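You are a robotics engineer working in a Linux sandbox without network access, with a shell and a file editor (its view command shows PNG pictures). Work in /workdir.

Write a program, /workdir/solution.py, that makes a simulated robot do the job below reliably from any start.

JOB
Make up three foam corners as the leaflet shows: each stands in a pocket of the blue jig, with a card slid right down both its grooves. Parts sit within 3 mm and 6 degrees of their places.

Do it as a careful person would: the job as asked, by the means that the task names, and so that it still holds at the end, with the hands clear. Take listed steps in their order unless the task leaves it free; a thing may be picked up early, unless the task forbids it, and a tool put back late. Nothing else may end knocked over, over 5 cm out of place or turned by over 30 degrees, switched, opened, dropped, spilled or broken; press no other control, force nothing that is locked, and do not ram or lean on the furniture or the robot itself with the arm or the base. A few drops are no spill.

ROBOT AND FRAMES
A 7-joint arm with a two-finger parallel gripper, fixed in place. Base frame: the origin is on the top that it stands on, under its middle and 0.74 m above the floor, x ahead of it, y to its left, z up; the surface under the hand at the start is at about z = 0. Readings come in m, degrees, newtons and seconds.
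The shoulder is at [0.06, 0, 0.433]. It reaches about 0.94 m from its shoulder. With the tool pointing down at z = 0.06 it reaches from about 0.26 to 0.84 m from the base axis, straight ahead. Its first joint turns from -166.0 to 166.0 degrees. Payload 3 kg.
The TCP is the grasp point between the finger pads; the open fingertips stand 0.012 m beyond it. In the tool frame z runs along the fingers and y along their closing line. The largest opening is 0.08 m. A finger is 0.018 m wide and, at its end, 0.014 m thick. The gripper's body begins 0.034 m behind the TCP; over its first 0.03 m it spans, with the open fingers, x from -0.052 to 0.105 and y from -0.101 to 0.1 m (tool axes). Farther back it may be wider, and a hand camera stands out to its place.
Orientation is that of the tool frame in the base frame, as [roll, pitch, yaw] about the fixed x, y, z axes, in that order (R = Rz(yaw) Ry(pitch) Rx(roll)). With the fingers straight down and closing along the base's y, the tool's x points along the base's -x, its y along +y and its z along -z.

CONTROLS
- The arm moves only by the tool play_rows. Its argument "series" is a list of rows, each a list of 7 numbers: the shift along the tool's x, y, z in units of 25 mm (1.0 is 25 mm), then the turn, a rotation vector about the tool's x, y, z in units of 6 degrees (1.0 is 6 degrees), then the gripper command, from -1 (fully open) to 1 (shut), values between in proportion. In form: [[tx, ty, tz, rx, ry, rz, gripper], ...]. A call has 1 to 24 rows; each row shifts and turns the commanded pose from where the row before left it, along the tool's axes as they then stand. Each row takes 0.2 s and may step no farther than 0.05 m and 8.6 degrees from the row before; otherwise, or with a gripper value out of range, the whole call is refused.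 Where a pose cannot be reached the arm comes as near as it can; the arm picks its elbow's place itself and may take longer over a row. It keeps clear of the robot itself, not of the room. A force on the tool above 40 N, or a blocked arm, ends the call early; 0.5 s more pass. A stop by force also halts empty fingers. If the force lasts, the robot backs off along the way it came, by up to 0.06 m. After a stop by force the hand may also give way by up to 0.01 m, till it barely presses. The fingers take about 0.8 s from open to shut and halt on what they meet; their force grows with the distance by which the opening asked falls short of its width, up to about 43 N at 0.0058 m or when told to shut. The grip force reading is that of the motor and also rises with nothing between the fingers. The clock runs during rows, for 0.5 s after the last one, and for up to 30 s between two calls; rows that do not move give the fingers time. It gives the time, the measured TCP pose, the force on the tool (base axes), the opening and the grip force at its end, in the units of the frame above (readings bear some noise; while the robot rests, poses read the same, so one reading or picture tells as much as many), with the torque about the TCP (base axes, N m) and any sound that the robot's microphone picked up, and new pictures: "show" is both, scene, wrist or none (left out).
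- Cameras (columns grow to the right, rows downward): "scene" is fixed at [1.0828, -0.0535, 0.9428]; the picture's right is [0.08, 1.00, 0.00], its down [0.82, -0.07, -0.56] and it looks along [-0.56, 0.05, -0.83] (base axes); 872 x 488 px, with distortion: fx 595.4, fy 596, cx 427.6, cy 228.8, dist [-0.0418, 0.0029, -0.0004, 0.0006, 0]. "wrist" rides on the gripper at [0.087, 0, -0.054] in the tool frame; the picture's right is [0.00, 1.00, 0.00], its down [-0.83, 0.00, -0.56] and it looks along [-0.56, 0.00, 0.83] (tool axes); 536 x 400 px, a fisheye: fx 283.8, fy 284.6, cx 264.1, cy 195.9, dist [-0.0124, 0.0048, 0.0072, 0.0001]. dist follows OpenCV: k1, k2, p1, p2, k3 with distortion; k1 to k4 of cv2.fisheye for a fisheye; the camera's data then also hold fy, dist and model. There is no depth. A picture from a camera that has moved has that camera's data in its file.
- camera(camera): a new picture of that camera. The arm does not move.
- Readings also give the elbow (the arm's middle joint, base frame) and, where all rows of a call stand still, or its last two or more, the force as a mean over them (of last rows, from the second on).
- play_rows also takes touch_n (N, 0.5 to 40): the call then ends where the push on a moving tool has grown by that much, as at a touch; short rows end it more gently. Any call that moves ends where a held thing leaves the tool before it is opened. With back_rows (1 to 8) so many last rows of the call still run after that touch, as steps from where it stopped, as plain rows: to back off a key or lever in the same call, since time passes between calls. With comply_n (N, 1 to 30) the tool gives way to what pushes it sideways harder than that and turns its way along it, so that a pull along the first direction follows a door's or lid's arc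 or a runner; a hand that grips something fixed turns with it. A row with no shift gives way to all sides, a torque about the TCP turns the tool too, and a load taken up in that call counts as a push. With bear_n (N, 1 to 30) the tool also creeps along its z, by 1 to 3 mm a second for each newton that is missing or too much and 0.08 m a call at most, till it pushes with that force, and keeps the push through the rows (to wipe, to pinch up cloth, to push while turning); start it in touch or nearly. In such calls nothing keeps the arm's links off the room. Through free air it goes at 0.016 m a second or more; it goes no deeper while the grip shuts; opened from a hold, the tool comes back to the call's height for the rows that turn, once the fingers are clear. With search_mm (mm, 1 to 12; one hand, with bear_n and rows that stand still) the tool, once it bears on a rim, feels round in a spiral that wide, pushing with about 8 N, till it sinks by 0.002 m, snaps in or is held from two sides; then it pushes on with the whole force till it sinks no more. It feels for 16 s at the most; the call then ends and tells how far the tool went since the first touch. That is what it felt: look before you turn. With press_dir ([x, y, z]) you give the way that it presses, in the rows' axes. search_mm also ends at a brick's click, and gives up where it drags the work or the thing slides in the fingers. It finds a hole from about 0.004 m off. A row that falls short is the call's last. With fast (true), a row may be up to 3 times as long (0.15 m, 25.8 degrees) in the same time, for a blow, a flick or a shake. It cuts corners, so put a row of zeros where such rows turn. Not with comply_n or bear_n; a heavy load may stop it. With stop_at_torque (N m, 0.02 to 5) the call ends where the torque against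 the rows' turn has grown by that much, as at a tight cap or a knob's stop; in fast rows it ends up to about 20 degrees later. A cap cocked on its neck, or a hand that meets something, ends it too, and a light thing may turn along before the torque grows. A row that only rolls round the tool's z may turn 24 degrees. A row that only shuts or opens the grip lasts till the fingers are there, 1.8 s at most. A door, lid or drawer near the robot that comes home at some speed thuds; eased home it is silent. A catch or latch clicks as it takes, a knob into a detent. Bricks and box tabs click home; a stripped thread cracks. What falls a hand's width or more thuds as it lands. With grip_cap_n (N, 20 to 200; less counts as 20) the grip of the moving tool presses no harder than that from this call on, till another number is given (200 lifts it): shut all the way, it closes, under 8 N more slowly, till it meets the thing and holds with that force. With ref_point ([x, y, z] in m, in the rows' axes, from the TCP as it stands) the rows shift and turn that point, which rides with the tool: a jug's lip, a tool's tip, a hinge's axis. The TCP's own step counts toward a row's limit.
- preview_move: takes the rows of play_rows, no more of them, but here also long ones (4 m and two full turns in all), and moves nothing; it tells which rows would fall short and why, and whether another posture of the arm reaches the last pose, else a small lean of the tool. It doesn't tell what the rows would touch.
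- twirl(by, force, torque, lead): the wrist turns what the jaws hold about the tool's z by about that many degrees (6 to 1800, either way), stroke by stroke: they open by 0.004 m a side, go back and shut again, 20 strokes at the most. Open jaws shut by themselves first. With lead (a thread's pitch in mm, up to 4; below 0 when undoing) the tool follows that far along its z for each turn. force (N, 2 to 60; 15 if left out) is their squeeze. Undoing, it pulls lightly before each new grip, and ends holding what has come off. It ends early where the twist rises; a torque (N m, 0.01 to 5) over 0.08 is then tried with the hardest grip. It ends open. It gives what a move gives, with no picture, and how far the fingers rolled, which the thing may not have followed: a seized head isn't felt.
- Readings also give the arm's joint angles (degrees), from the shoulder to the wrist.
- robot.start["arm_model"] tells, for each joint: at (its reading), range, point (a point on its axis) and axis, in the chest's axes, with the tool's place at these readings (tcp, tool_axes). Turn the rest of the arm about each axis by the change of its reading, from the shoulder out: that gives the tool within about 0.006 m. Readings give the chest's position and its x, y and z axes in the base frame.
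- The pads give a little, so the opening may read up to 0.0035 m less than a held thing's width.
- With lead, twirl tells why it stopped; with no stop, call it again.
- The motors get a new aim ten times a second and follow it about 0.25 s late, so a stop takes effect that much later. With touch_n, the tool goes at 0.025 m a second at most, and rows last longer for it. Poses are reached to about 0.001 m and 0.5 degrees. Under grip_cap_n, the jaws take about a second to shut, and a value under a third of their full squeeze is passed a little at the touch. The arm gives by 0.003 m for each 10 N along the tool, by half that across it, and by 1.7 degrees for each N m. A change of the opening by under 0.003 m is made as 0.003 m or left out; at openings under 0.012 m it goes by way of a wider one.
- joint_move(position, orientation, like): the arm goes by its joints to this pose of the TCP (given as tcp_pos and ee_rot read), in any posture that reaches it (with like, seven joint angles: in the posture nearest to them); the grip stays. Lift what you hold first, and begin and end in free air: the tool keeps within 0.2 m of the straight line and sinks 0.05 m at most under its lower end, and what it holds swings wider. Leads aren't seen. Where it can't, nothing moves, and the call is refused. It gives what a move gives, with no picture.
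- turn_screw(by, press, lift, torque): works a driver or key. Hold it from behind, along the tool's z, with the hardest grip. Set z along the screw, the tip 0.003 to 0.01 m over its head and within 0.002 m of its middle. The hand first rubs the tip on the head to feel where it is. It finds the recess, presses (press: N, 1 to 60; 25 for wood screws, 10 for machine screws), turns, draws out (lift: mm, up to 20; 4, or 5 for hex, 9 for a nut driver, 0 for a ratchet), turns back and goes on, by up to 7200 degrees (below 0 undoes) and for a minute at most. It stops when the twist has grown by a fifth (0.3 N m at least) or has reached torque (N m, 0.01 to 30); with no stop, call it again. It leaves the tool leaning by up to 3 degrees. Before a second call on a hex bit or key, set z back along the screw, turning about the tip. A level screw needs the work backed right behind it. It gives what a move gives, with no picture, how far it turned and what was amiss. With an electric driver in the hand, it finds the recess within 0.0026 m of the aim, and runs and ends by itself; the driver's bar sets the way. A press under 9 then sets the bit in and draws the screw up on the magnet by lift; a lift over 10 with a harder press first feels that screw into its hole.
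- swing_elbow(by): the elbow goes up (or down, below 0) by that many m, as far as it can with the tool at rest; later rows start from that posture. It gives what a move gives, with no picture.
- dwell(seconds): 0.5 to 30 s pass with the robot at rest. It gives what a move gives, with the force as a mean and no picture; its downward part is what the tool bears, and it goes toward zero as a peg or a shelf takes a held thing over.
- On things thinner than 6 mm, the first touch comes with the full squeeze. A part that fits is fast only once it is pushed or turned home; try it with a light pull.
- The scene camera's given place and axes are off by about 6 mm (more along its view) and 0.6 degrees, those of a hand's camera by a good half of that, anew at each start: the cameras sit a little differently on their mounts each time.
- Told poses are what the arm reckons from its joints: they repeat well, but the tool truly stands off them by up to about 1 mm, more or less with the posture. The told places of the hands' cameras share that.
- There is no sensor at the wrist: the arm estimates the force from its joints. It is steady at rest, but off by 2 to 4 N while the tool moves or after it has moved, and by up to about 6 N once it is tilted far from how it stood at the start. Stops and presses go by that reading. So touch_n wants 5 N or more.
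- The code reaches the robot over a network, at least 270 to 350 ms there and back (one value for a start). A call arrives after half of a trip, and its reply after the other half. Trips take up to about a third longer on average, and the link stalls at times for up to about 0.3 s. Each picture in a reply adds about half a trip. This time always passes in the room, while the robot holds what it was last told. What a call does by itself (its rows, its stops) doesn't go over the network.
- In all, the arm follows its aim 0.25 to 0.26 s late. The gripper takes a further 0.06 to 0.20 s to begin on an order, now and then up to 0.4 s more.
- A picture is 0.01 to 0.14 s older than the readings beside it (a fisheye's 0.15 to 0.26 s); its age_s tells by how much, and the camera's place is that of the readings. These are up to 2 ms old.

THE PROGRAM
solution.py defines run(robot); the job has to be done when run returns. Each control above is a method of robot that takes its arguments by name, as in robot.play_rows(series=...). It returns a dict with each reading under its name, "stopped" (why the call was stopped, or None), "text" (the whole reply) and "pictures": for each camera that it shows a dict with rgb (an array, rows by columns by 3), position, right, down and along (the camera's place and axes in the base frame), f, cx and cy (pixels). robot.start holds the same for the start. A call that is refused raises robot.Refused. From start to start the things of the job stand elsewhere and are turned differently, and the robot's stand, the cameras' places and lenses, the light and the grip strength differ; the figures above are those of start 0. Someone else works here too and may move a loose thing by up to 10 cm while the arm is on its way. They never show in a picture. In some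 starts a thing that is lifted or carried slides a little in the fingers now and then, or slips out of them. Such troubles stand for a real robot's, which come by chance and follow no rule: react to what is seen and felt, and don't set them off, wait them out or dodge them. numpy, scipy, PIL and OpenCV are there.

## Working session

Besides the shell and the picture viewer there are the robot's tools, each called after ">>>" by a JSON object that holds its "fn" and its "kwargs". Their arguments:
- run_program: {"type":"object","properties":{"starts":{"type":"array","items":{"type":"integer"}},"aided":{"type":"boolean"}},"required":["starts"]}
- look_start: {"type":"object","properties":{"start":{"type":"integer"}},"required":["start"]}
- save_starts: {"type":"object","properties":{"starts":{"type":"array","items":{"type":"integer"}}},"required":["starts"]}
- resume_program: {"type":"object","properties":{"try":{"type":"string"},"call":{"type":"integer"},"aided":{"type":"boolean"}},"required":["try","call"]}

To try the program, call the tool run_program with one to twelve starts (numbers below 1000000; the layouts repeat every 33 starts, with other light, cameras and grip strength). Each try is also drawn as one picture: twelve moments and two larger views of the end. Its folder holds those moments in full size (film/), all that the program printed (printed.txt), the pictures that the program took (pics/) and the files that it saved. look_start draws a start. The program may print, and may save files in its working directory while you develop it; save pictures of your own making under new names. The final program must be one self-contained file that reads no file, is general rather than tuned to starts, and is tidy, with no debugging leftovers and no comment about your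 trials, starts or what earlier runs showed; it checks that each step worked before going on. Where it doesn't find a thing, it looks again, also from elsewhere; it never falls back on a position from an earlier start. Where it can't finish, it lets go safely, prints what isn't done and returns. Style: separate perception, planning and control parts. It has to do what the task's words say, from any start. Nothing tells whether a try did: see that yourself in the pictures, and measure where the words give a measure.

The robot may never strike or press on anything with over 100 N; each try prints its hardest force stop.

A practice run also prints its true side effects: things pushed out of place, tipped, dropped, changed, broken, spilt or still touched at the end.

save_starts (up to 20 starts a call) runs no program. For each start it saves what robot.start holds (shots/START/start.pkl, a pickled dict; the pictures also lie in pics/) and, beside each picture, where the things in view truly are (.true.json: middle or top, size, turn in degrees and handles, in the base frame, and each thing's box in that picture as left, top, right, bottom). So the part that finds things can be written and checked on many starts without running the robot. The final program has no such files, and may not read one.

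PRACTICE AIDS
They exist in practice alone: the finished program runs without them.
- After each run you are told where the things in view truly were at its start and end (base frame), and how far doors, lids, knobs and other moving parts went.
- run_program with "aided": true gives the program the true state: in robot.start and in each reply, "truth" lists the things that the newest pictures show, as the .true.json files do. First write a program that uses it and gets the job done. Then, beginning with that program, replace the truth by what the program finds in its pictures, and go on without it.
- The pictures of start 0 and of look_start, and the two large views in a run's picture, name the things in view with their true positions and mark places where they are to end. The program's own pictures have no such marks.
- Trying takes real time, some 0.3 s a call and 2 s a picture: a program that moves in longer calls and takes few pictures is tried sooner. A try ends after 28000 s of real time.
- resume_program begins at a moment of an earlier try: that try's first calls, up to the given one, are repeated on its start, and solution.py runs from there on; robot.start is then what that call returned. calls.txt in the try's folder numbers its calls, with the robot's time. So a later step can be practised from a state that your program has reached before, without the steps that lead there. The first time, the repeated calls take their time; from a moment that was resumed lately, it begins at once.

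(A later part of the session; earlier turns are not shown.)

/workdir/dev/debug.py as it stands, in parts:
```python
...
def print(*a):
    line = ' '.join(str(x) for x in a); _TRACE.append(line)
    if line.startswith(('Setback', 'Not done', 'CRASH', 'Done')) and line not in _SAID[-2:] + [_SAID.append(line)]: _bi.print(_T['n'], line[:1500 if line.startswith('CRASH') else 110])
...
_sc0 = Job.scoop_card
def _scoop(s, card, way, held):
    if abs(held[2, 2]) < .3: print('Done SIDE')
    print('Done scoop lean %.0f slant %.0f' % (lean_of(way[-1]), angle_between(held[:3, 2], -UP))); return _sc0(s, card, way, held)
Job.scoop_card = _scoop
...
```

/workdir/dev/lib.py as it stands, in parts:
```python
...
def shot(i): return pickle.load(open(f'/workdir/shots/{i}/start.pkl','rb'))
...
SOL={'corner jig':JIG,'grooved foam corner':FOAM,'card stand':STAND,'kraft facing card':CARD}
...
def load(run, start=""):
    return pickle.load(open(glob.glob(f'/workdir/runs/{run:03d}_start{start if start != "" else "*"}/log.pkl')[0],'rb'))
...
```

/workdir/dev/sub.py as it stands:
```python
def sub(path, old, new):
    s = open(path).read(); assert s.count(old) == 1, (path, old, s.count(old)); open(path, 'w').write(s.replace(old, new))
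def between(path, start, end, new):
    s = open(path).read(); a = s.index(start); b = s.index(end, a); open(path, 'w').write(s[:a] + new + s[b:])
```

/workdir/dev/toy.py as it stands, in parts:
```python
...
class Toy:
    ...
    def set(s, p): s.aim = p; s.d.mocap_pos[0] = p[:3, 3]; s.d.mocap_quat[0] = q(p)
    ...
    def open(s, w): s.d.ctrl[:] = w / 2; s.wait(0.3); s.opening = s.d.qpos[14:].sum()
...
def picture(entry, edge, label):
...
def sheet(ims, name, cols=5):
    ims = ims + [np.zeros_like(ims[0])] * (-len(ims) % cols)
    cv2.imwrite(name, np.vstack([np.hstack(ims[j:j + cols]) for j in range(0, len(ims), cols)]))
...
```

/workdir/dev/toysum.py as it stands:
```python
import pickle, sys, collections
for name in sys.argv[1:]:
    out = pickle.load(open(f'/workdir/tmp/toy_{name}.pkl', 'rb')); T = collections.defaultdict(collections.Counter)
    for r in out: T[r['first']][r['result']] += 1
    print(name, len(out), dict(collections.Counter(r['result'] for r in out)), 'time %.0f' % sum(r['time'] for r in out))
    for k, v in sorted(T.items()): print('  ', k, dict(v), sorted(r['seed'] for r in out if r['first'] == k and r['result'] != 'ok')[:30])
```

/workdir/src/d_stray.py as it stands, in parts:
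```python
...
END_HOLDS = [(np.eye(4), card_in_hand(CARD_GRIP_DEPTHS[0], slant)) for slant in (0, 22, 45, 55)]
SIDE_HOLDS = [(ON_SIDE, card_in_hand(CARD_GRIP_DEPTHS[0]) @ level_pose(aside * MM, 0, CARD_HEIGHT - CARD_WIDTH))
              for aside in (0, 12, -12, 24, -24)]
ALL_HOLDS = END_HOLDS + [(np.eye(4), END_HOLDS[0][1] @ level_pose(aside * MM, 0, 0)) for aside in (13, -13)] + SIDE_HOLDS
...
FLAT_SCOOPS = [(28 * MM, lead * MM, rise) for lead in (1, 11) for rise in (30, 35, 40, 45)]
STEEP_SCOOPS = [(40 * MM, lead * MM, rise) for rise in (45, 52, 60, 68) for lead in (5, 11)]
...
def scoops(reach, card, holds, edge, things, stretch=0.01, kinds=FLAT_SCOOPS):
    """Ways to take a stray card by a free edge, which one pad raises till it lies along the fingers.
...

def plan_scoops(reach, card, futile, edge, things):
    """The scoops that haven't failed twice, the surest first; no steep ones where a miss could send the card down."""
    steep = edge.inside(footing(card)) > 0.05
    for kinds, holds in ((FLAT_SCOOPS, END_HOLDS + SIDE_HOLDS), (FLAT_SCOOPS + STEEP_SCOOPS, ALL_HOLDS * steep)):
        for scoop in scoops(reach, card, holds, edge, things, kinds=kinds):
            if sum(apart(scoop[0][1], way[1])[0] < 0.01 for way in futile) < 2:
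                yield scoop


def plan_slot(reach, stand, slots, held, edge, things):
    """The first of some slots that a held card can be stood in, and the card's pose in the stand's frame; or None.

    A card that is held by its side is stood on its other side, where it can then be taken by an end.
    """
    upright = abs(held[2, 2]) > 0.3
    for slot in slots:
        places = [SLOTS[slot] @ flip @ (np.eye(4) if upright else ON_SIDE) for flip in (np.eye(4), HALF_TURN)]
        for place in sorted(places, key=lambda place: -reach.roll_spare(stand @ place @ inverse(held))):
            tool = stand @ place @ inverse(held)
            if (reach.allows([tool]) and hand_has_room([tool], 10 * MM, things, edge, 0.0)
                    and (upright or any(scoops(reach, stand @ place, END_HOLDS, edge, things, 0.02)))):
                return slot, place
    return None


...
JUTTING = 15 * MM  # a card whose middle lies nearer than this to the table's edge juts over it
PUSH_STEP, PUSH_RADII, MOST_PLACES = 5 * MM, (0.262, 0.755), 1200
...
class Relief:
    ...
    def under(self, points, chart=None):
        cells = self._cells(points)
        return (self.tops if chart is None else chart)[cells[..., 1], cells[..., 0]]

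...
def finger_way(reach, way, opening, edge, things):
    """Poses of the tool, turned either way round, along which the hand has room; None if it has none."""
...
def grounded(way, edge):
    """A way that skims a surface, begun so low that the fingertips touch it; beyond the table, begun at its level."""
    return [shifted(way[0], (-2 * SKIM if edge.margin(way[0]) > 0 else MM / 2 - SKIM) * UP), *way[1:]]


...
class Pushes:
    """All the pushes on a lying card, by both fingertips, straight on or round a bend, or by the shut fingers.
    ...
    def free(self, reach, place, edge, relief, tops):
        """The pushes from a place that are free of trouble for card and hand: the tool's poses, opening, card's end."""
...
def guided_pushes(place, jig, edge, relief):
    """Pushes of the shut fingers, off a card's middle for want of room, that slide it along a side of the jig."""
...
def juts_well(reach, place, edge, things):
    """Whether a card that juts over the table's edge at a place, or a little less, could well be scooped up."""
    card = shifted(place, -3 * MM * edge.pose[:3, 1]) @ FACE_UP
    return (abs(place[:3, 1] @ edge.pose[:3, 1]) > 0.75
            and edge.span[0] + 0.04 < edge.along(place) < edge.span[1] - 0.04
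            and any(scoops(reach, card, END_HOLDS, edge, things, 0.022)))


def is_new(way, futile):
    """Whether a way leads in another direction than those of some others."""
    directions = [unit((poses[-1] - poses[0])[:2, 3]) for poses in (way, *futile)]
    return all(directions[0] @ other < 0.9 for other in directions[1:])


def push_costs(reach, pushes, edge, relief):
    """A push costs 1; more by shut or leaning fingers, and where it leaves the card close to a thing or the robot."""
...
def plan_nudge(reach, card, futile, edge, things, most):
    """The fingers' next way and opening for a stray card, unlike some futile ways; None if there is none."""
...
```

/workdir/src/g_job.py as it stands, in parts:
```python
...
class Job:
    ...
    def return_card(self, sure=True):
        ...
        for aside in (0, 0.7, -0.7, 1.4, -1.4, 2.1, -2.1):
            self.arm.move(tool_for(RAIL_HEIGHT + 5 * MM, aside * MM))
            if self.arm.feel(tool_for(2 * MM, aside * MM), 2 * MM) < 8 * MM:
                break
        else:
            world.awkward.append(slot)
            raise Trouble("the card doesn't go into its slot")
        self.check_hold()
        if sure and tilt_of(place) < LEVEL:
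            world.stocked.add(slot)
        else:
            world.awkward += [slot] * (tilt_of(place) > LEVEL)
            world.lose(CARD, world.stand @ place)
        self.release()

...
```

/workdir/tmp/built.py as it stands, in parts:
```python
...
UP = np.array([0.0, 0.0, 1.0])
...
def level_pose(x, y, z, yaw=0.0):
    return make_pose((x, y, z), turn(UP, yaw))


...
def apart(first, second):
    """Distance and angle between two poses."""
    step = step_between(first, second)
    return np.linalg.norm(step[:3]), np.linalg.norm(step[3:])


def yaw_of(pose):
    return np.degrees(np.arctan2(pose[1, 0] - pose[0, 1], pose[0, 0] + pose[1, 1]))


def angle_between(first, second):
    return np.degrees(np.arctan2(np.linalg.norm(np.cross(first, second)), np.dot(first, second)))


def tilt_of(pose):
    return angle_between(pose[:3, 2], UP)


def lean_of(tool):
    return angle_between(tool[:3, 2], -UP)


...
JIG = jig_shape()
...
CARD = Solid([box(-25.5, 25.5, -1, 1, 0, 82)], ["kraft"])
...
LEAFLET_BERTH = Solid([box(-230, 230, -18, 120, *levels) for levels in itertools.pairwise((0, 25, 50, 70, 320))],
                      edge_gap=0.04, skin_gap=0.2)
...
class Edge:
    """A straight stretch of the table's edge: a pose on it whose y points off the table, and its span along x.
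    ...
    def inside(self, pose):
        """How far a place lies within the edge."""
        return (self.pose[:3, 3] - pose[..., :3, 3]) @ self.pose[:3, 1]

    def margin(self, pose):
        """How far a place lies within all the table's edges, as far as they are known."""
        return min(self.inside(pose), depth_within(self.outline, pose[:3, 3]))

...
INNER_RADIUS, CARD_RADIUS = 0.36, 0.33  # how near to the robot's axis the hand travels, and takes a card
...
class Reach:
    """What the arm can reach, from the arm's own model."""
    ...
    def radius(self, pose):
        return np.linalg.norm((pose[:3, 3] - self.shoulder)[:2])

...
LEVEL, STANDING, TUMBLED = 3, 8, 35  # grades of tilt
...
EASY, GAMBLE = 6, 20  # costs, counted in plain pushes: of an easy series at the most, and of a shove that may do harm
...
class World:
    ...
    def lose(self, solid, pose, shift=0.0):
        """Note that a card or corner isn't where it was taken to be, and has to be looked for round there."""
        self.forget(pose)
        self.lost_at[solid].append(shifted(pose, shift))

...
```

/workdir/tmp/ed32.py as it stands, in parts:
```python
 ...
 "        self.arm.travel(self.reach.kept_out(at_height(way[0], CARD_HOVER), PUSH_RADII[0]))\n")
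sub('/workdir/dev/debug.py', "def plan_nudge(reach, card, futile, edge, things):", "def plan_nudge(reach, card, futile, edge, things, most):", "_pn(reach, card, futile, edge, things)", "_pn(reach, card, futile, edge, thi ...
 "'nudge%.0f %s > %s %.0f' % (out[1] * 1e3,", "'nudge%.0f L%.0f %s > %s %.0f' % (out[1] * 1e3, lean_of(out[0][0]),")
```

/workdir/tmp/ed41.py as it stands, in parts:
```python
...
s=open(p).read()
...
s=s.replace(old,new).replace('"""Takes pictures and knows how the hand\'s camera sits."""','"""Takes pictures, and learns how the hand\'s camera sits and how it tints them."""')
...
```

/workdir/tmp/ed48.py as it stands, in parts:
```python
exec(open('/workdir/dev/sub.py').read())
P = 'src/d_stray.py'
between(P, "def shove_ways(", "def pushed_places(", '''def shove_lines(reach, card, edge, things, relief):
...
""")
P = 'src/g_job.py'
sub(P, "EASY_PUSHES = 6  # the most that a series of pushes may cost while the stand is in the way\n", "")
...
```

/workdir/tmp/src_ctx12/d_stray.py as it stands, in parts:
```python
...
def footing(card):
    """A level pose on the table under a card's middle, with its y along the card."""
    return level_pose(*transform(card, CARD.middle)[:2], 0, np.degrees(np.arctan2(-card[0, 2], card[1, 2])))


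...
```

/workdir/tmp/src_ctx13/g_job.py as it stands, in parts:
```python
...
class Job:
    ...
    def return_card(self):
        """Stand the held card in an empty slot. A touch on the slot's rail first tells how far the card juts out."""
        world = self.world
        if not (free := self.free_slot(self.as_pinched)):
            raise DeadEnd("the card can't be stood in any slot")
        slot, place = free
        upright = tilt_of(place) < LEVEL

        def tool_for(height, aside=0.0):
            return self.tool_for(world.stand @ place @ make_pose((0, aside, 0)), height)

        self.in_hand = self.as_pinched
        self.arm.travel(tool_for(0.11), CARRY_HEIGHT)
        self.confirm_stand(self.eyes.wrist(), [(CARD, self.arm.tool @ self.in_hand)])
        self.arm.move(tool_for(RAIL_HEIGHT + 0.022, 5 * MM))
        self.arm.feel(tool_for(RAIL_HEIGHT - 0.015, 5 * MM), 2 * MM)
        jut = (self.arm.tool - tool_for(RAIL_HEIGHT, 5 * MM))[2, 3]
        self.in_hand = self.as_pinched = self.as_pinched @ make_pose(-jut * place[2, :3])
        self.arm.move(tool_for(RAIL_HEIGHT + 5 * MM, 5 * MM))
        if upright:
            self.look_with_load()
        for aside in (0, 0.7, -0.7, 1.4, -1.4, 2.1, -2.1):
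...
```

```bash
cd /workdir && python3 - <<'E'
import pickle
o=pickle.load(open('tmp/toy_j.pkl','rb'))
print(o[0]['said'][-1200:])
E
cat dev/toy.py | head -200
```

```text
Traceback (most recent call last):
  File "/workdir/dev/toyrun.py", line 10, in one
    try: r = j.story()
             ~~~~~~~^^
  File "<string>", line 170, in story
  File "<string>", line 144, in attempt
  File "/workdir/tmp/built.py", line 2424, in insist
    if not step(*arguments):
           ~~~~^^^^^^^^^^^^
  File "<string>", line 144, in <lambda>
  File "/workdir/tmp/built.py", line 2874, in retrieve_card
    elif not (self.try_scoop(card, missed) or self.try_nudge(card, futile, EASY) or self.make_room(card)
              ~~~~~~~~~~~~~~^^^^^^^^^^^^^^
  File "/workdir/tmp/built.py", line 2843, in try_scoop
    for way, opening, in_hand in plan_scoops(self.reach, card, futile, world.edge, world.things(card)):
                                 ~~~~~~~~~~~^^^^^^^^^^^^^^^^^^^^^^^^^^^^^^^^^^^^^^^^^^^^^^^^^^^^^^^^^^
  File "/workdir/tmp/built.py", line 1531, in plan_scoops
    for kinds, holds in ((FLAT_SCOOPS, END_HOLDS + SIDE_HOLDS), (FLAT_SCOOPS + STEEP_SCOOPS, ALL_HOLDS * steep)):
                                                                                             ~~~~~~~~~~^~~~~~~
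TypeError: can't multiply sequence by non-int of type 'numpy.bool'


"""My own offline model of a dropped card, to try the retrieval logic on many drops."""
exec(open('/workdir/dev/lib.py').read())
import mujoco, time, types
CASES = pickle.load(open('/workdir/tmp/cases.pkl', 'rb'))
def layouts():
    out = {}
    for (run, st), plans in CASES.items():
        if not plans or st % 33 in out or not os.path.exists(f'/workdir/shots/{st % 33}/start.pkl'): continue
        _, _, ed, things = plans[0][1]
        edge = Edge.__new__(Edge); edge.__dict__.update(ed); edge.span = (min(edge.span[0], edge.along(levelled(dict(things)['corner jig'])) - 0.33), max(edge.span[1], edge.along(levelled(dict(things)['corner jig'])) + 0.33)); edge.outline = hull_of(np.vstack([edge.outline[:, :2], transform(edge.pose, [[x, y, 0] for x in edge.span for y in (0, -0.7)])[:, :2]]))
        g = lambda n: [p for m, p in things if m == n]
        ts = [t for t in truth(st % 33) + truth(st % 33, 'wrist') if t['name'] == 'card stand']
        stand = levelled(g('card stand')[0])
        if ts: stand[:2, 3] = ts[0]['centre'][:2]
        out[st % 33] = dict(R=Reach(shot(st % 33)), edge=edge, jig=levelled(g('corner jig')[0]), stand=stand, leaflet=g(None))
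    return out
def q(pose): return Rotation.from_matrix(pose[:3, :3]).as_quat()[[3, 0, 1, 2]]
def S(v): return ' '.join('%.6f' % x for x in v)
def geoms(solid, pose, meshes, extra=''):
    out = ''
    for o, lo, hi in solid.prisms:
        if len(o) == 4:
            a, b = o[1] - o[0], o[2] - o[1]
            p = pose @ level_pose(*o.mean(axis=0), (lo + hi) / 2, np.degrees(np.arctan2(a[1], a[0])))
            out += f'<geom type="box" size="{S([np.linalg.norm(a)/2, np.linalg.norm(b)/2, (hi-lo)/2])}" pos="{S(p[:3,3])}" quat="{S(q(p))}" {extra}/>'
        else:
            meshes.append(f'<mesh name="m{len(meshes)}" vertex="{S(np.ravel([[*xy, z] for xy in o for z in (lo, hi)]))}"/>')
            out += f'<geom type="mesh" mesh="m{len(meshes)-1}" pos="{S(pose[:3,3])}" quat="{S(q(pose))}" {extra}/>'
    return out
class Toy:
    def __init__(s, world, mu=0.6):
        ms = []; E = np.eye(4); w = world
        static = ''.join(geoms(so, p, ms) for so, p in [(JIG, w.jig)] + ROBOT_BODY)
        s.order = list(w.seated); foams = ''.join(f'<body mocap="true" pos="0 0 0">' + ''.join(geoms(so, p, ms) for so, p in [(FOAM, f)] + [(CARD, f @ GROOVES[g]) for g in w.lining(f)]) + '</body>' for f in w.seated.values())
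        static += ''.join(geoms(LEAFLET, p, ms) for _, p in w.obstacles)
        t = w.edge.pose @ make_pose((0, -1, -0.02))
        stand = ''.join(geoms(so, p, ms) for so, p in [(STAND, E)] + cards_in(E, w.stocked))
        hg = 'friction="0.25" priority="1" mass="0.05" group="1"'
        fing = ''.join(f'<body gravcomp="1"><joint name="f{k}" type="slide" axis="0 {side} 0" damping="40"/>' + geoms(FINGERS[side], E, ms, hg)
                       + f'<geom type="box" size="0.0085 0.0005 0.0095" pos="0 {side*0.0003} 0.001" friction="1.0" priority="2" mass="0.01" group="1"/></body>' for k, side in enumerate((-1, 1)))
        xml = f'''<mujoco><option timestep="0.001" cone="elliptic" impratio="3" integrator="implicitfast" density="1.2"/><default><geom friction="{mu}" solref="0.003 1" solimp="0.95 0.99 0.0005"/></default>
<asset>{''.join(ms)}</asset><worldbody><geom type="box" size="1.5 1 0.02" pos="{S(t[:3,3])}" quat="{S(q(t))}"/><geom type="plane" size="3 3 .1" pos="0 0 -0.74"/>{static}
<body name="aim" mocap="true" pos="0.5 0 0.6"/><body name="stand" mocap="true" pos="{S(w.stand[:3,3])}" quat="{S(q(w.stand))}">{stand}</body>{foams}
<body name="card"><freejoint/>{geoms(CARD, E, ms, 'mass="0.005"')}</body>
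<body name="hand" gravcomp="1" pos="0.5 0 0.6"><freejoint/>{geoms(PALM, E, ms, hg)}{geoms(HAND_FITTINGS, E, ms, hg)}{fing}</body></worldbody>
<contact><exclude body1="hand" body2="aim"/></contact><equality><weld body1="hand" body2="aim" solref="0.02 1" solimp="0.5 0.5 0.001" torquescale="5"/></equality>
<actuator><position joint="f0" kp="2000" forcerange="-20 20"/><position joint="f1" kp="2000" forcerange="-20 20"/></actuator></mujoco>'''
        s.m = mujoco.MjModel.from_xml_string(xml); s.d = mujoco.MjData(s.m); s.d.ctrl[:] = s.d.qpos[14:] = 0.01
        s.aim = make_pose((0.5, 0, 0.6), HAND_DOWN); s.put_hand(s.aim); s.peak = 0; s.opening = 0.02
    def put_hand(s, p):
        s.d.qpos[7:14] = [*p[:3, 3], *q(p)]; s.d.qvel[6:] = 0; s.set(p)
    def set(s, p): s.aim = p; s.d.mocap_pos[0] = p[:3, 3]; s.d.mocap_quat[0] = q(p)
    def put_card(s, p, v=(0, 0, 0), w=(0, 0, 0)): s.d.qpos[:7] = [*p[:3, 3], *q(p)]; s.d.qvel[:6] = [*v, *w]
    def pose(s, i): x = s.d.qpos[i:i + 7]; return make_pose(x[:3], Rotation.from_quat(x[[4, 5, 6, 3]]).as_matrix())
    card = property(lambda s: s.pose(0)); tool = property(lambda s: s.pose(7))
    def wait(s, t): mujoco.mj_step(s.m, s.d, int(t * 1000))
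    def force(s): return 2800 * (s.d.qpos[7:10] - s.aim[:3, 3] + 0.029 * s.d.qvel[6:9])
    def go(s, goal, touch=40, speed=0.04, rel=False):
        start, step = s.aim, step_between(s.aim, goal); f0 = s.force() * rel
        n = int(max(np.linalg.norm(step[:3]) / speed, np.linalg.norm(step[3:]) / 40) / 0.02) + 1
        for k in range(1, n + 1):
            s.set(start @ step_pose(step * k / n)); s.wait(0.02)
            if np.linalg.norm(s.force() - f0) > touch: s.pressed = s.aim; s.set(s.tool); s.wait(0.05); return False
        return True
    # what the job asks of the arm
    def open(s, w): s.d.ctrl[:] = w / 2; s.wait(0.3); s.opening = s.d.qpos[14:].sum()
    def pinch(s, f):
        for w in np.linspace(s.opening, -0.01, 30): s.d.ctrl[:] = w / 2; s.wait(0.02)
        s.opening = s.d.qpos[14:].sum() - 0.0004
    def move(s, *goals, stride=0.04):
        for g in goals:
            if not s.go(g, speed=min(stride * 5, 0.1)): raise Trouble('force stop')
    def travel(s, goal, height=0):
        s.move(at_height(s.aim, max(s.aim[2, 3], 0.16))) if s.aim[2, 3] < 0.16 else 0
        s.put_hand(at_height(goal, max(goal[2, 3], 0.16))); s.move(goal)
    def feel(s, goal, stride=0.004, touch=8):
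        if not s.go(goal, touch, 0.025): s.set(s.tool @ step_pose(0.3 * step_between(s.tool, s.pressed))); s.wait(0.05)
        return apart(s.tool, goal)[0]
    def creep(s, way):
        for p in way:
            if not s.go(p, 12, 0.025, True): s.jams += 1; return False
        return True
    jams = 0
    def reaches(s, p): return True
    def straighten(s): s.put_hand(make_pose((0.5, 0, 0.6), HAND_DOWN))
class ToyJob(Job):
    def __init__(s, L, k, rng):
        s.reach, s.world, s.rng = L['R'], World(), rng; w = s.world; s.held = None; s.log = []
        w.jig, w.stand, w.stand_home, w.edge = L['jig'], L['stand'], L['stand'], L['edge']; w.obstacles = [(LEAFLET_BERTH, p) for p in L['leaflet']]
        for n in range(k + 1):
            w.seated[n // 2] = w.seat(n // 2)
            slots = plan_card_order(s.reach, w.stand, w.stocked, w.jig, [])
            w.stand = shifted(w.stand, plan_stand_shift(s.reach, w.stand, slots[:2], w.edge, w.apart_from_stand(), []))
            w.stocked.remove(slots[0])
            if n < k: w.faced.add((n // 2, n % 2))
        s.k, s.slot = k, slots[0]; s.mu = rng.uniform(0.4, 0.8); s.arm = Toy(w, s.mu); s.scout = s
    def drop(s):
        w, rng = s.world, s.rng
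        tool, held = plan_card_grasp(s.reach, w.stand @ SLOTS[s.slot], [])
        way = max((GROOVES[s.k % 2], GROOVES[s.k % 2] @ HALF_TURN), key=lambda p: s.reach.roll_spare(w.seated[s.k // 2] @ p @ inverse(held)))
        goal = shifted(w.seated[s.k // 2] @ way, 0.108 * UP) @ inverse(held)
        a = shifted(tool, 0.025 * UP + np.clip(w.edge.inside(tool) - 0.1, 0, 0.025) * away_from_robot(s.reach, w.stand))
        ends = s.crossing(a, goal); poses = [a]
        for e in ends: poses += s.reach.path(poses[-1], e, 0.04)
        u = rng.uniform(0.5, len(poses) - 1.001); i = int(u); st = step_between(poses[i], poses[i + 1])
        p = poses[i] @ step_pose(st * (u - i)) @ held @ step_pose(np.r_[0, 0, 0, rng.normal(0, 1, 3) * [0.5, 6, 0.3]])
        if gap([(CARD, p)], w.things()) < 0.5 * MM: return s.drop()
        s.arm.put_card(p, (poses[i + 1] - poses[i])[:3, 3] * 5 + rng.normal(0, 0.01, 3), rng.normal(0, 0.5, 3)); s.arm.wait(2.5)
        w.lose(CARD, p); s.dropped = p
    def crossing(s, a, goal): return [*plan_crossing(s.reach, a, goal, CARRY_HEIGHT, s.world.obstacles), goal]
    def find_astray(s, solid, place):
        w = s.world; w.strays = []; s.arm.put_hand(make_pose((0.5, 0, 0.6), HAND_DOWN)); s.arm.wait(0.7)
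        c = s.arm.card
        if c[2, 3] < -0.1: s.log.append(('fell', c, None)); return None
        c = c @ make_pose(CARD.middle) @ step_pose(s.rng.normal(0, 1, 6) * [.0004, .0004, .0004, 1, 1, 1]) @ make_pose(-CARD.middle)
        w.note(CARD, c); s.log.append(['see', c, None, w.things(c)]); return c
    def nudge(s, way, opening):
        c = s.log[-1][1]
        if QUICK and transform(s.arm.card, CARD_OUTLINE)[:, 2].max() < 0.003 and gap([(CARD, s.arm.card)], s.world.things(c)) > 0.012:
            s.log[-1][0], s.log[-1][2] = 'easy', (way, opening); s.return_card(); return 0.0
        s.log[-1][0], s.log[-1][2] = 'nudge', (way, opening); return Job.nudge(s, way, opening)
    def scoop_card(s, card, way, opening, in_hand):
        s.log[-1][0], s.log[-1][2] = 'scoop', (way[1:], opening); jams = s.arm.jams
        note = ['SCOOP', round(opening * 1e3), round(lean_of(way[-1])), round(np.degrees(np.arccos(abs(card[2, 1])))), 'side' if abs(in_hand[2, 2]) < .3 else 'end']
        if not Job.scoop_card(s, card, way, opening, in_hand): print(*note, 'JAM' if s.arm.jams > jams else 'MISS'); return False
        c = inverse(s.arm.tool) @ s.arm.card
        e = min((step_between(in_hand @ make_pose(CARD.middle), c @ f @ g @ make_pose(CARD.middle)) for f in (np.eye(4), END_FOR_END) for g in (np.eye(4), HALF_TURN)), key=lambda e: np.abs(e[3:]).sum())
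        print(*note, 'OK', *(e[[0, 2]] * 1e3).round().astype(int), round(e[4])); return True
    def holds(s): return s.held is not None and CARD.distance(transform(inverse(s.arm.card) @ s.arm.tool, [[0, 0, 0.006], [0, 0, 0]])).min() < 0.002
    def release(s): s.arm.open(0.01); s.held = None; s.arm.move(backed_off(s.arm.aim, 0.045))
    def return_card(s, sure=True): s.world.stocked.add(min(s.world.empty_slots())); s.held = None
    def move_stand(s, goals):
        w = s.world
        for goal in goals:
            if plan_rail_grasp(s.reach, w.stand, goal, w.apart_from_stand(), w.strays) is not None: break
        else: return False
        s.log[-1][0] = 'stand'
        for part in np.linspace(0, 1, 1500): s.arm.d.mocap_pos[1] = w.stand[:3, 3] + part * (goal - w.stand)[:3, 3]; s.arm.wait(0.001)
        w.stand = goal; return True
    def rebuild(s):
        c = s.arm.card; s.arm = Toy(s.world, s.mu); s.arm.put_card(c)
    def attempt(s):
        n = len(s.world.stocked)
        s.insist(lambda: s.retrieve_card(s.world.lost_at[CARD][-1]) and False)
        return len(s.world.stocked) > n
    clearings = 0
    def set_corner_aside(s, card):
        w = s.world; place = footing(card)
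        for p, foam in sorted(w.seated.items(), key=lambda pair: apart(pair[1], place)[0]):
            if s.clearings < CLEARINGS and apart(foam, place)[0] < ELBOW_ROOM:
                s.clearings += 1; s.log[-1][0] = 'aside'; i = 2 + s.arm.order.index(p)
                for z in np.linspace(0, 0.112, 1500): s.arm.d.mocap_pos[i] = [0, 0, z]; s.arm.wait(0.001)
                s.arm.wait(0.5); s.kept[p] = w.faced_at(p); w.take_corner(foam); s.rebuild(); s.arm.wait(1)
                return True
        return False
    def refill(s, pockets):
        w = s.world
        for p in sorted(set(pockets) | w.cleared):
            if p not in w.seated:
                if w.blocks(s.arm.card, [p]):
                    if s.attempt(): return 'ok'
                    if w.blocks(s.arm.card, [p]): return 'pocket'
                    return s.refill(pockets)
                w.seated[p] = w.seat(p); w.faced |= s.kept.pop(p, set()); w.cleared.discard(p); s.rebuild()
    def story(s):
        """Retrieve now, before each later card, and with the stand empty."""
        w = s.world; s.kept = {}
        for n in range(s.k, 6):
            if r := s.refill([n // 2]): return r
            if n in (s.k, 5) and s.attempt(): return 'ok'
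            if s.arm.card[2, 3] < -0.1: return 'fell'
            if r := s.refill([n // 2]): return r
            if w.stocked:
                slots = plan_card_order(s.reach, w.stand, w.stocked, w.jig, w.strays)
                w.stocked.remove(slots[0]); w.faced.add((n // 2, n % 2)); s.rebuild()
        return 'stuck'
ZOOM = float(os.environ.get("ZOOM", 1.3)); REAL_SCOOP = True; QUICK = True; MOST_PLACES = 1200
def picture(entry, edge, label):
    kind, card, way, things = entry
    c = transform(card, CARD.middle); K = ZOOM
    im = np.full((340, 340, 3), 255, np.uint8)
    px = lambda p: np.int32((np.asarray(p)[..., :2] - c[:2]) * [1e3, -1e3] * K + 170)
    cv2.polylines(im, [px(transform(edge.pose, [[-1, 0, 0], [1, 0, 0]]))], False, (0, 160, 0), 2)
    for s, p in things + ROBOT_BODY:
        for o, *lv in s.prisms: cv2.polylines(im, [cv2.convexHull(px(transform(p, [[*xy, z] for xy in o for z in lv])))], True, (0, 0, 200) if s is CARD else (0, 0, 0) if s is FOAM else (150, 150, 150))
    cs = transform(card, CARD_OUTLINE); cv2.polylines(im, [px(cs)], True, (0, 140, 255), 2)
    for x in cs: cv2.putText(im, '%.0f' % (x[2] * 1e3), tuple(px(x).tolist()), 0, .45, (160, 0, 160))
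    if way:
        cv2.polylines(im, [px(np.array([w[:3, 3] for w in way[0]]))], False, (255, 0, 0), 2)
        for side in (-1, 1): cv2.polylines(im, [px(transform(way[0][0], [[x * 0.009, side * (way[1] / 2 + y), 0.012] for x, y in ((-1, 0), (1, 0), (1, .014), (-1, .014))]))], True, (255, 0, 0))
    cv2.putText(im, label + ' ' + kind + (' z%.0f L%.0f' % (way[0][0][2, 3] * 1e3 - 12, lean_of(way[0][0])) if way else ''), (4, 14), 0, .45, (0, 0, 0)); cv2.rectangle(im, (0, 0), (339, 339), (0, 0, 0)); return im
def sheet(ims, name, cols=5):
    ims = ims + [np.zeros_like(ims[0])] * (-len(ims) % cols)
    cv2.imwrite(name, np.vstack([np.hstack(ims[j:j + cols]) for j in range(0, len(ims), cols)]))
LAY = layouts()
def case(seed):
    rng = np.random.default_rng(seed); lay = sorted(LAY)[seed % len(LAY)]
    j = ToyJob(LAY[lay], int(rng.integers(6)), rng); j.lay = lay; j.drop(); return j
def where(j):
    c, w = j.arm.card, j.world
```

```bash
cd /workdir && cat > tmp/ed49.py <<'E'
exec(open('/workdir/dev/sub.py').read())
between('src/d_stray.py', 'def plan_scoops(', 'def plan_slot(', '''def plan_scoops(reach, card, futile, edge, things):
    """The scoops that haven't failed twice, the surest first; no steep ones where a miss could send the card down."""
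    options = [scoops(reach, card, END_HOLDS + SIDE_HOLDS, edge, things)]
    if edge.inside(footing(card)) > 0.05:
        options.append(scoops(reach, card, ALL_HOLDS, edge, things, kinds=FLAT_SCOOPS + STEEP_SCOOPS))
    for scoop in itertools.chain(*options):
        if sum(apart(scoop[0][1], way[1])[0] < 0.01 for way in futile) < 2:
            yield scoop


''')
sub('src/g_job.py', '''        if sure and tilt_of(place) < LEVEL:
            world.stocked.add(slot)
        else:
            world.awkward += [slot] * (tilt_of(place) > LEVEL)
            world.lose(CARD, world.stand @ place)
''', '''        upright = tilt_of(place) < LEVEL
        if not upright:
            world.awkward.append(slot)
        if upright and sure:
            world.stocked.add(slot)
        else:
            world.lose(CARD, world.stand @ place)
''')
sub('dev/debug.py', '''def _scoop(s, card, way, held):
    if abs(held[2, 2]) < .3: print('Done SIDE')
    print('Done scoop lean %.0f slant %.0f' % (lean_of(way[-1]), angle_between(held[:3, 2], -UP))); return _sc0(s, card, way, held)''',
'''def _scoop(s, card, way, opening, held):
    out = _sc0(s, card, way, opening, held)
    print('Done scoop', 'SIDE' if abs(held[2, 2]) < .3 else 'end', 'o%.0f lean %.0f slant %.0f' % (opening * 1e3, lean_of(way[-1]), angle_between(held[:3, 2], -UP)), out, 'w%.1f' % (s.arm.opening * 1e3)); return out''')
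E
python3 tmp/ed49.py && cat dev/lib.py | head -20 && (nohup python3 dev/toyrun.py j "$(cat tmp/hard.txt)" > tmp/j.out 2>&1 &) ; sleep 240; python3 dev/toysum.py j | head -20
```

```text
import glob, os, json, pickle, sys
src=''.join(open(f).read() for f in sorted(glob.glob('/workdir/src/*.py')))
open('/workdir/tmp/built.py','w').write(src)
exec(compile(src,'/workdir/tmp/built.py','exec'))
sys.path.insert(0,'/workdir/dev')
from mont import mont
IDS=sorted(int(x) for x in os.listdir('/workdir/shots') if os.path.exists(f'/workdir/shots/{x}/start.pkl'))
def shot(i): return pickle.load(open(f'/workdir/shots/{i}/start.pkl','rb'))
def truth(i,cam='scene'): return json.load(open(f'/workdir/shots/{i}/pics/000_{cam}.true.json'))['things']
SOL={'corner jig':JIG,'grooved foam corner':FOAM,'card stand':STAND,'kraft facing card':CARD}
def tpose(t): return level_pose(t['centre'][0],t['centre'][1],t['centre'][2]-t['size'][2]/2,t['yaw'])
def draw(view,items,scale=2,crop=None,label='',others=()):
    im=cv2.resize(np.clip(view.image,0,255).astype(np.uint8)[:,:,::-1],None,fx=scale,fy=scale,interpolation=cv2.INTER_CUBIC)
    for k,(s,p) in enumerate(items):
        for u in visible_edges(view,s,p,[o for j,o in enumerate(items) if j!=k]+list(others))[1]:
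            cv2.circle(im,tuple(np.round((u+.5)*scale-.5).astype(int)),1 if scale>1.9 else 0,(0,0,255),-1)
    if crop: im=im[int(crop[1]*scale):int(crop[3]*scale),int(crop[0]*scale):int(crop[2]*scale)].copy()
    cv2.putText(im,str(label),(4,14),0,.5,(0,255,255),1)
    return im
np.set_printoptions(precision=2,suppress=True,linewidth=170)
j 30 {'ok': 30} time 218
   foam {'ok': 5} []
   foam+card {'ok': 2} []
   foam+jig {'ok': 12} []
   jig {'ok': 10} []
   jig+stand {'ok': 1} []
```

```bash
cd /workdir && sleep 570; python3 dev/toysum.py j | head -20
```

```text
Still running in the background as job /tmp/bash_jobs.1000/c58858ec2878 (pid 22991).
```

```bash
cd /workdir && sleep 500; python3 dev/toysum.py j i | head -40; pgrep -f toyrun
```

```text
j 150 {'ok': 145, 'stuck': 4, 'pocket': 1} time 2624
   foam {'ok': 34} []
   foam+card {'ok': 2} []
   foam+jig {'ok': 46} []
   foam+jig+stand {'ok': 3} []
   jig {'ok': 55, 'stuck': 4, 'pocket': 1} [42, 174, 197, 236, 333]
   jig+stand {'ok': 5} []
i 217 {'ok': 195, 'stuck': 15, 'fell': 3, 'pocket': 4} time 2535
   foam {'ok': 50, 'pocket': 1} [96]
   foam+card {'ok': 8} []
   foam+jig {'ok': 49, 'stuck': 5, 'fell': 2, 'pocket': 1} [32, 84, 90, 166, 260, 303, 383, 504]
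   foam+jig+card {'ok': 1} []
   foam+jig+stand {'ok': 3} []
   jig {'ok': 73, 'stuck': 9, 'fell': 1, 'pocket': 2} [42, 130, 184, 197, 213, 236, 259, 271, 333, 359, 392, 474]
   jig+stand {'ok': 9, 'stuck': 1} [361]
   jig+stand+card {'ok': 2} []
22777
22782
23016
```

```bash
cd /workdir && while pgrep -f toyrun.py >/dev/null && [ $SECONDS -lt 560 ]; do sleep 10; done; python3 dev/toysum.py j | head -40; pgrep -f toyrun
```

```text
j 160 {'ok': 154, 'stuck': 5, 'pocket': 1} time 2846
   foam {'ok': 35} []
   foam+card {'ok': 3} []
   foam+jig {'ok': 49} []
   foam+jig+stand {'ok': 3} []
   jig {'ok': 57, 'stuck': 5, 'pocket': 1} [42, 174, 197, 236, 333, 392]
   jig+stand {'ok': 7} []
22777
22782
23016
```

```bash
cd /workdir && ps -o pid,etime,time,rss,cmd -p 22777,22782,23016 | cut -c1-120; cat tmp/j.out | tail; free -m; python3 - <<'E'
import pickle
o=pickle.load(open('tmp/toy_j.pkl','rb'))
print(sorted([(round(r['time']),r['seed'],r['result']) for r in o])[-15:])
h=eval(open('tmp/hard.txt').read()); d={r['seed'] for r in o}
print([x for x in h if x not in d][:15])
E
```

```text
  PID     ELAPSED     TIME   RSS CMD
               total        used        free      shared  buff/cache   available
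Mem:            3984        2593        1394          13         241        1391
Swap:              0           0           0
[(33, 236, 'stuck'), (38, 40, 'ok'), (39, 355, 'ok'), (40, 224, 'ok'), (42, 220, 'ok'), (43, 142, 'ok'), (46, 383, 'ok'), (47, 386, 'ok'), (48, 166, 'ok'), (51, 130, 'ok'), (53, 218, 'ok'), (53, 274, 'ok'), (92, 118, 'ok'), (187, 42, 'stuck'), (818, 174, 'stuck')]
[184, 393, 395, 396, 397, 399, 400, 402, 405, 406, 407, 410, 411, 417, 420]
```

```bash
cd /workdir && pkill -f toyrun.py; diff tmp/src_ctx16/d_stray.py src/d_stray.py | grep -v '^>' | head -120; grep -n "try_nudge\|EASY\|HARD" tmp/src_ctx16/*.py
```

```text
4d3
< SCOOP_OPENING, SCOOP_ANGLES = 28 * MM, (30, 35, 40, 45)
11a11,15
20,39c24,41
< def scoop_way(reach, lying, height, held, edge, things, stretch):
<     """Ways of the tool to raise a lying card about the x of a frame, by its edge so far along z, and pinch it there."""
<     steep = lying[2, 1] < 0.5
<     slope = 90 if steep else np.degrees(np.arctan2(lying[2, 2], lying[2, 1]))
<     if slope < -10 or (held[2, 2] > -0.99 and not steep):
<         return
<     rises = sorted({min(90 - slope, angle) for angle in SCOOP_ANGLES})
<     for lead, rise in itertools.product((MM, 11 * MM)[:2 - steep], rises):
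<         raised = lying @ make_pose(axes=turn([1, 0, 0], -rise))
<         stages = [(angle, -1.5 * MM) for angle in np.arange(0, rise - 12, 6)]
<         shifts = [transform(lying, turn([1, 0, 0], -angle) @ UP * (height + room))
<                   - transform(raised, [0, -SCOOP_OPENING / 2, height - lead * (1 - angle / rise)])
<                   for angle, room in [(0, 5 * MM)] * bool(stages) + stages]
<         for tool in sorted((raised @ flip @ inverse(held) for flip in (np.eye(4), HALF_TURN)),
<                            key=lambda pose: -reach.roll_spare(pose)):
<             way = [shifted(tool, shift) for shift in shifts] + [tool]
<             way.insert(0, backed_off(way[0], 0.03))
<             if (lean_of(tool) < 70 and reach.allows(way, stretch, 10 + stretch / 2 / MM)
<                     and hand_has_room(way[2::3] + way[:2] + way[-1:], SCOOP_OPENING, things, edge)):
<                 yield way
---
42c44
< def scoops(reach, card, holds, edge, things, stretch=0.01):
---
46c48
<     Each result is the tool's poses from the approach to the pinch, and the card in the tool's frame.
---
49,53c51,74
<         frames = [pose @ inverse(stance) for pose in (card, card @ END_FOR_END)]
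<         for frame in sorted(frames, key=lambda frame: -frame[2, 2]):
<             lying, height = frame if frame[2, 1] > 0 else frame @ HALF_TURN, 2 * transform(stance, CARD.middle)[2]
<             for way in scoop_way(reach, lying, height, held, edge, things, stretch):
<                 yield way, held @ stance
---
75a97,99
147,149c171,177
< def shoves(reach, card, edge, things, relief):
<     """Ways of the shut fingers that slide a card clear of the things, or a little way where it may snag on one."""
<     points, middle = transform(card, CARD.edge_points), transform(card, CARD.middle)
---
151,154c179,181
<     lines += [pose[:3, 0] for solid, pose in things if solid in (JIG, STAND)]
<     options = []
<     for line, quarter in itertools.product(lines, range(0, 360, 90)):
<         frame = level_pose(*middle[:2], 0, np.degrees(np.arctan2(line[1], line[0])) + quarter)
---
157c184
<                        if gap_from(points * [1, 1, 0] + length * way + MM * UP, things) > 8 * MM), None)
---
159,166c186,199
<         if needed is None or block < 0.03:
<             continue
<         goal = shifted(frame, needed * way)
<         if edge.margin(goal) < 0.03 or reach.radius(goal) < min(reach.radius(frame), INNER_RADIUS):
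<             continue
<         cost, length = needed + 0.1 * (snag < needed) + 0.25 * (block < needed), min(needed, snag + 0.03, block - 0.01)
<         along, across, up = transform(inverse(frame), rim_facing(card, -way)).T
<         for height, aside in itertools.product(SHOVE_HEIGHTS, np.arange(-32, 33, 4) * MM):
---
168,176c201,216
<             if met.any():
<                 start = frame @ level_pose(along[met].min() - 0.022, aside, height + FINGERTIP)
<                 skims = height < 0.02 and abs(height - SKIM - relief.under(start[:3, 3])) < MM
<                 overlap = up[met].max() - height + (SKIM if skims else -5 * MM)
<                 if overlap > -MM:
<                     options.append((cost + 3 * abs(aside) + height + 0.15 * (overlap < MM / 2), start, length, skims))
<     options.sort(key=lambda option: option[0])
<     for (_, start, length, skims), yaw in itertools.product(options, (90, 0, 30, 60, 120, 150)):
<         way = [start @ make_pose((x, 0, 0), turn(UP, yaw) @ HAND_DOWN) for x in np.arange(0, length + 0.015, 0.01)]
---
345c385,386
<         shove = next((shove for shove in shoves(reach, card, edge, things, relief) if is_new(shove[0], futile)), None)
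---
tmp/src_ctx16/g_job.py:8:EASY_PUSHES = 6  # the most that a series of pushes may cost while the stand is in the way
tmp/src_ctx16/g_job.py:468:    def try_nudge(self, card, futile, most=np.inf):
tmp/src_ctx16/g_job.py:491:            elif not (self.try_scoop(card) or self.try_nudge(card, futile, EASY_PUSHES) or self.make_room(card)
tmp/src_ctx16/g_job.py:492:                      or (urgent and (self.try_nudge(card, futile) or self.set_corner_aside(card)))):
```

```bash
cd /workdir && cat > tmp/ed50.py <<'E'
exec(open('/workdir/dev/sub.py').read())
between('src/d_stray.py', 'def plan_push(', 'def plan_nudge(', '''def place_key(place, edge):
    """What a search tells the places of a lying card apart by."""
    return edge.inside(place) < JUTTING, *(place[:2, 3] // 0.015), yaw_of(place) % 180 // 12


def plan_push(reach, card, futile, edge, things, relief, most):
    """The first of a cheap series of pushes by which a lying card comes to jut well; None if all cost over the most."""
    known, order, start = Pushes(), itertools.count(), footing(card)
    goals = (edge.pose @ level_pose(along, -0.01, 0, yaw) for along in np.arange(*edge.span, 0.03) for yaw in (-35, 35))
    routes = relief.routes([goal for goal in goals if juts_well(reach, goal, edge, things)], reach.shoulder,
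                           min(reach.radius(start), CARD_RADIUS) - 0.02)
    queue, seen, ranks = [], set(), {}

    def queue_up(pushes, cost=0, first=None):
        for (way, opening, end), more in zip(pushes, push_costs(reach, pushes, edge, relief) if pushes else []):
            total, left, key = cost + more, relief.under(end[:3, 3], routes), place_key(end, edge)
            rank = total + left / 0.06
            if (total + left / 0.17 < most and rank < ranks.get(key, np.inf)
                    and (edge.inside(end) < JUTTING or edge.margin(end) > 0.025)):
                heapq.heappush(queue, (rank, next(order), total, end.copy(), first or (way, opening), bool(first)))
                if first:
                    ranks[key] = rank

    queue_up(known.free(reach, start, edge, relief, relief.tops)
             + list(guided_pushes(start, next(pose for solid, pose in things if solid is JIG), edge, relief)))
    while queue and len(seen) < MOST_PLACES:
        _, _, cost, place, (way, opening), checked = heapq.heappop(queue)
        if place_key(place, edge) in seen:
            continue
        if not checked:
            if not (way := is_new(way, futile) and finger_way(reach, [*way[:-1:2], way[-1]], opening, edge, things)):
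                continue
            way = grounded(way, edge)
        if edge.inside(place) < JUTTING and juts_well(reach, place, edge, things):
            return way, opening
        seen.add(place_key(place, edge))
        queue_up(known.free(reach, place, edge, relief, relief.wide_tops), cost, (way, opening))
    return None


''')
E
cp src/d_stray.py tmp/d_stray_49.py; python3 tmp/ed50.py; grep -n "def margin" -A14 src/*.py; grep -n "def inside" -A6 src/*.py; cat tmp/t.py
```

```text
src/c_find.py:166:    def margin(self, pose):
src/c_find.py-167-        """How far a place lies within all the table's edges, as far as they are known."""
src/c_find.py-168-        return min(self.inside(pose), depth_within(self.outline, pose[:3, 3]))
src/c_find.py-169-
src/c_find.py-170-    def extended(self, views, place, others):
src/c_find.py-171-        """The edge as far as it also shows in some views of a place."""
src/c_find.py-172-        start = self.pose @ make_pose((self.along(place), -0.1, 0))
src/c_find.py-173-        return Edge(np.vstack([self.points, *(rim_points(view, start, others) for view in views)]), self.pose,
src/c_find.py-174-                    np.vstack([self.outline, *(table_outline(view)[:, :2] for view in views)]))
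src/c_find.py-175-
src/c_find.py-176-
src/c_find.py-177-def table_edge(view, start, others):
src/c_find.py-178-    """The table's edge that runs about along the x of a pose on the table; None if it doesn't show."""
src/c_find.py-179-    points = rim_points(view, start, others)
src/c_find.py-180-    guesses = [level_pose(*point, yaw_of(start) + yaw) for point in points for yaw in range(-24, 25)]
src/c_find.py:162:    def inside(self, pose):
src/c_find.py-163-        """How far a place lies within the edge."""
src/c_find.py-164-        return (self.pose[:3, 3] - pose[..., :3, 3]) @ self.pose[:3, 1]
src/c_find.py-165-
src/c_find.py-166-    def margin(self, pose):
src/c_find.py-167-        """How far a place lies within all the table's edges, as far as they are known."""
src/c_find.py-168-        return min(self.inside(pose), depth_within(self.outline, pose[:3, 3]))
exec(open('/workdir/dev/toy.py').read())
L = load(68, 125); R = Reach(shot(125 % 33))
plans = [(i, e['plan']) for i, e in enumerate(L) if 'plan' in e]
print([i for i, _ in plans])
ZOOM = 0.42; ims = []
for i in (153, 156, 164, 234):
    card, futile, ed, things = dict(plans)[i]
    edge = Edge.__new__(Edge); edge.__dict__.update(ed); things = [(SOL.get(n, LEAFLET_BERTH), p) for n, p in things]
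    MOST_PLACES = 1200
    seenp = []
    old = Pushes.free
    def free(s, reach, place, *a): seenp.append(place); return old(s, reach, place, *a)
    Pushes.free = free; t = time.time(); out = plan_nudge(R, card, futile, edge, things, np.inf); Pushes.free = old
    print(i, out is not None, len(seenp), time.time() - t, edge.span, len(futile))
    im = picture(('see', card, out, things), edge, str(i)); c = transform(card, CARD.middle)
    for p in seenp: cv2.circle(im, np.int32((p[:2, 3] - c[:2]) * [1e3, -1e3] * ZOOM + 170).tolist(), 1, (0, 0, 255), -1)
    cv2.circle(im, np.int32((R.shoulder[:2] - c[:2]) * [1e3, -1e3] * ZOOM + 170).tolist(), int(262 * ZOOM), (200, 200, 0), 1)
    ims.append(im)
sheet(ims, '/workdir/tmp/a.png', 4)
```

```bash
cd /workdir && cat > tmp/t2.py <<'E'
exec(open('/workdir/dev/toy.py').read())
import resource
for st in (149, 125):
  L = load(68, st); R = Reach(shot(st % 33))
  plans = [(i, e['plan']) for i, e in enumerate(L) if 'plan' in e]
  ZOOM = 0.6; ims = []; last = None
  for i, (card, futile, ed, things) in plans:
    if last is not None and apart(last, card)[0] < 0.004: continue
    last = card
    edge = Edge.__new__(Edge); edge.__dict__.update(ed); things = [(SOL.get(n, LEAFLET_BERTH), p) for n, p in things]
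    t = time.time(); sc = next(plan_scoops(R, card, [], edge, things), None); t1 = time.time(); out = None
    if sc is None:
        for most in (EASY, GAMBLE, np.inf):
            if out := plan_nudge(R, card, [], edge, things, most): break
    print(st, i, 'scoop' if sc else out and most, '%.0f %.0f' % (t1 - t, time.time() - t1), resource.getrusage(0).ru_maxrss // 1000)
    ims.append(picture(('see', card, (sc[0][1:], sc[1]) if sc else out, things), edge, str(i)))
  sheet(ims[:10], f'/workdir/tmp/a{st}.png', 5)
E
timeout 570 python3 tmp/t2.py
```

```text
149 43 None 1 1 326
149 75 inf 1 1 326
149 116 inf 1 1 326
149 123 inf 1 1 326
149 140 inf 1 1 327
125 38 6 1 0 590
125 43 scoop 1 0 590
125 69 scoop 1 0 590
125 72 6 1 0 590
125 75 6 1 2 591
125 78 6 1 2 591
125 81 6 1 2 591
125 84 6 1 2 591
125 87 6 1 2 591
125 90 6 1 2 591
125 93 6 0 2 591
125 99 6 0 2 591
125 128 inf 1 5 591
125 139 6 1 0 591
125 142 6 1 0 591
125 150 6 1 0 591
125 153 6 1 0 591
125 156 None 1 37 591
125 207 None 1 10 591
125 223 None 1 38 591
125 234 None 1 37 591
125 255 None 1 39 591
125 360 None 1 10 591
125 387 None 1 10 591
```

View /workdir/tmp/a149.png

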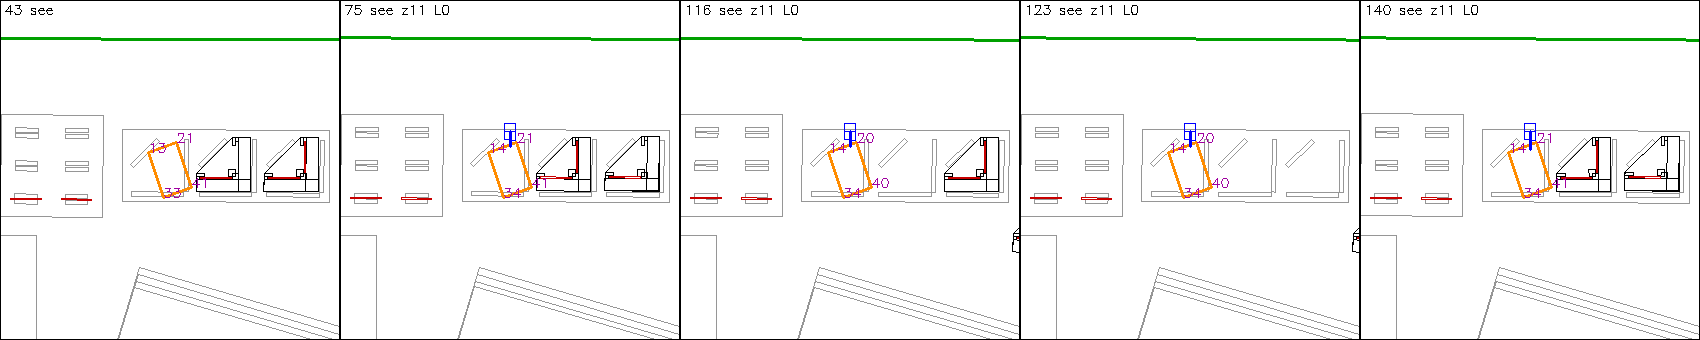

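```bash
cd /workdir && (nohup python3 dev/toyrun.py j "$(cat tmp/hard.txt)" > tmp/j.out 2>&1 &) ; sleep 2; grep -n "Done\|Setback" runs/068*/*149*/printed.txt 2>/dev/null | head -40 || ls runs | tail -3
```

```text
(no output)
```

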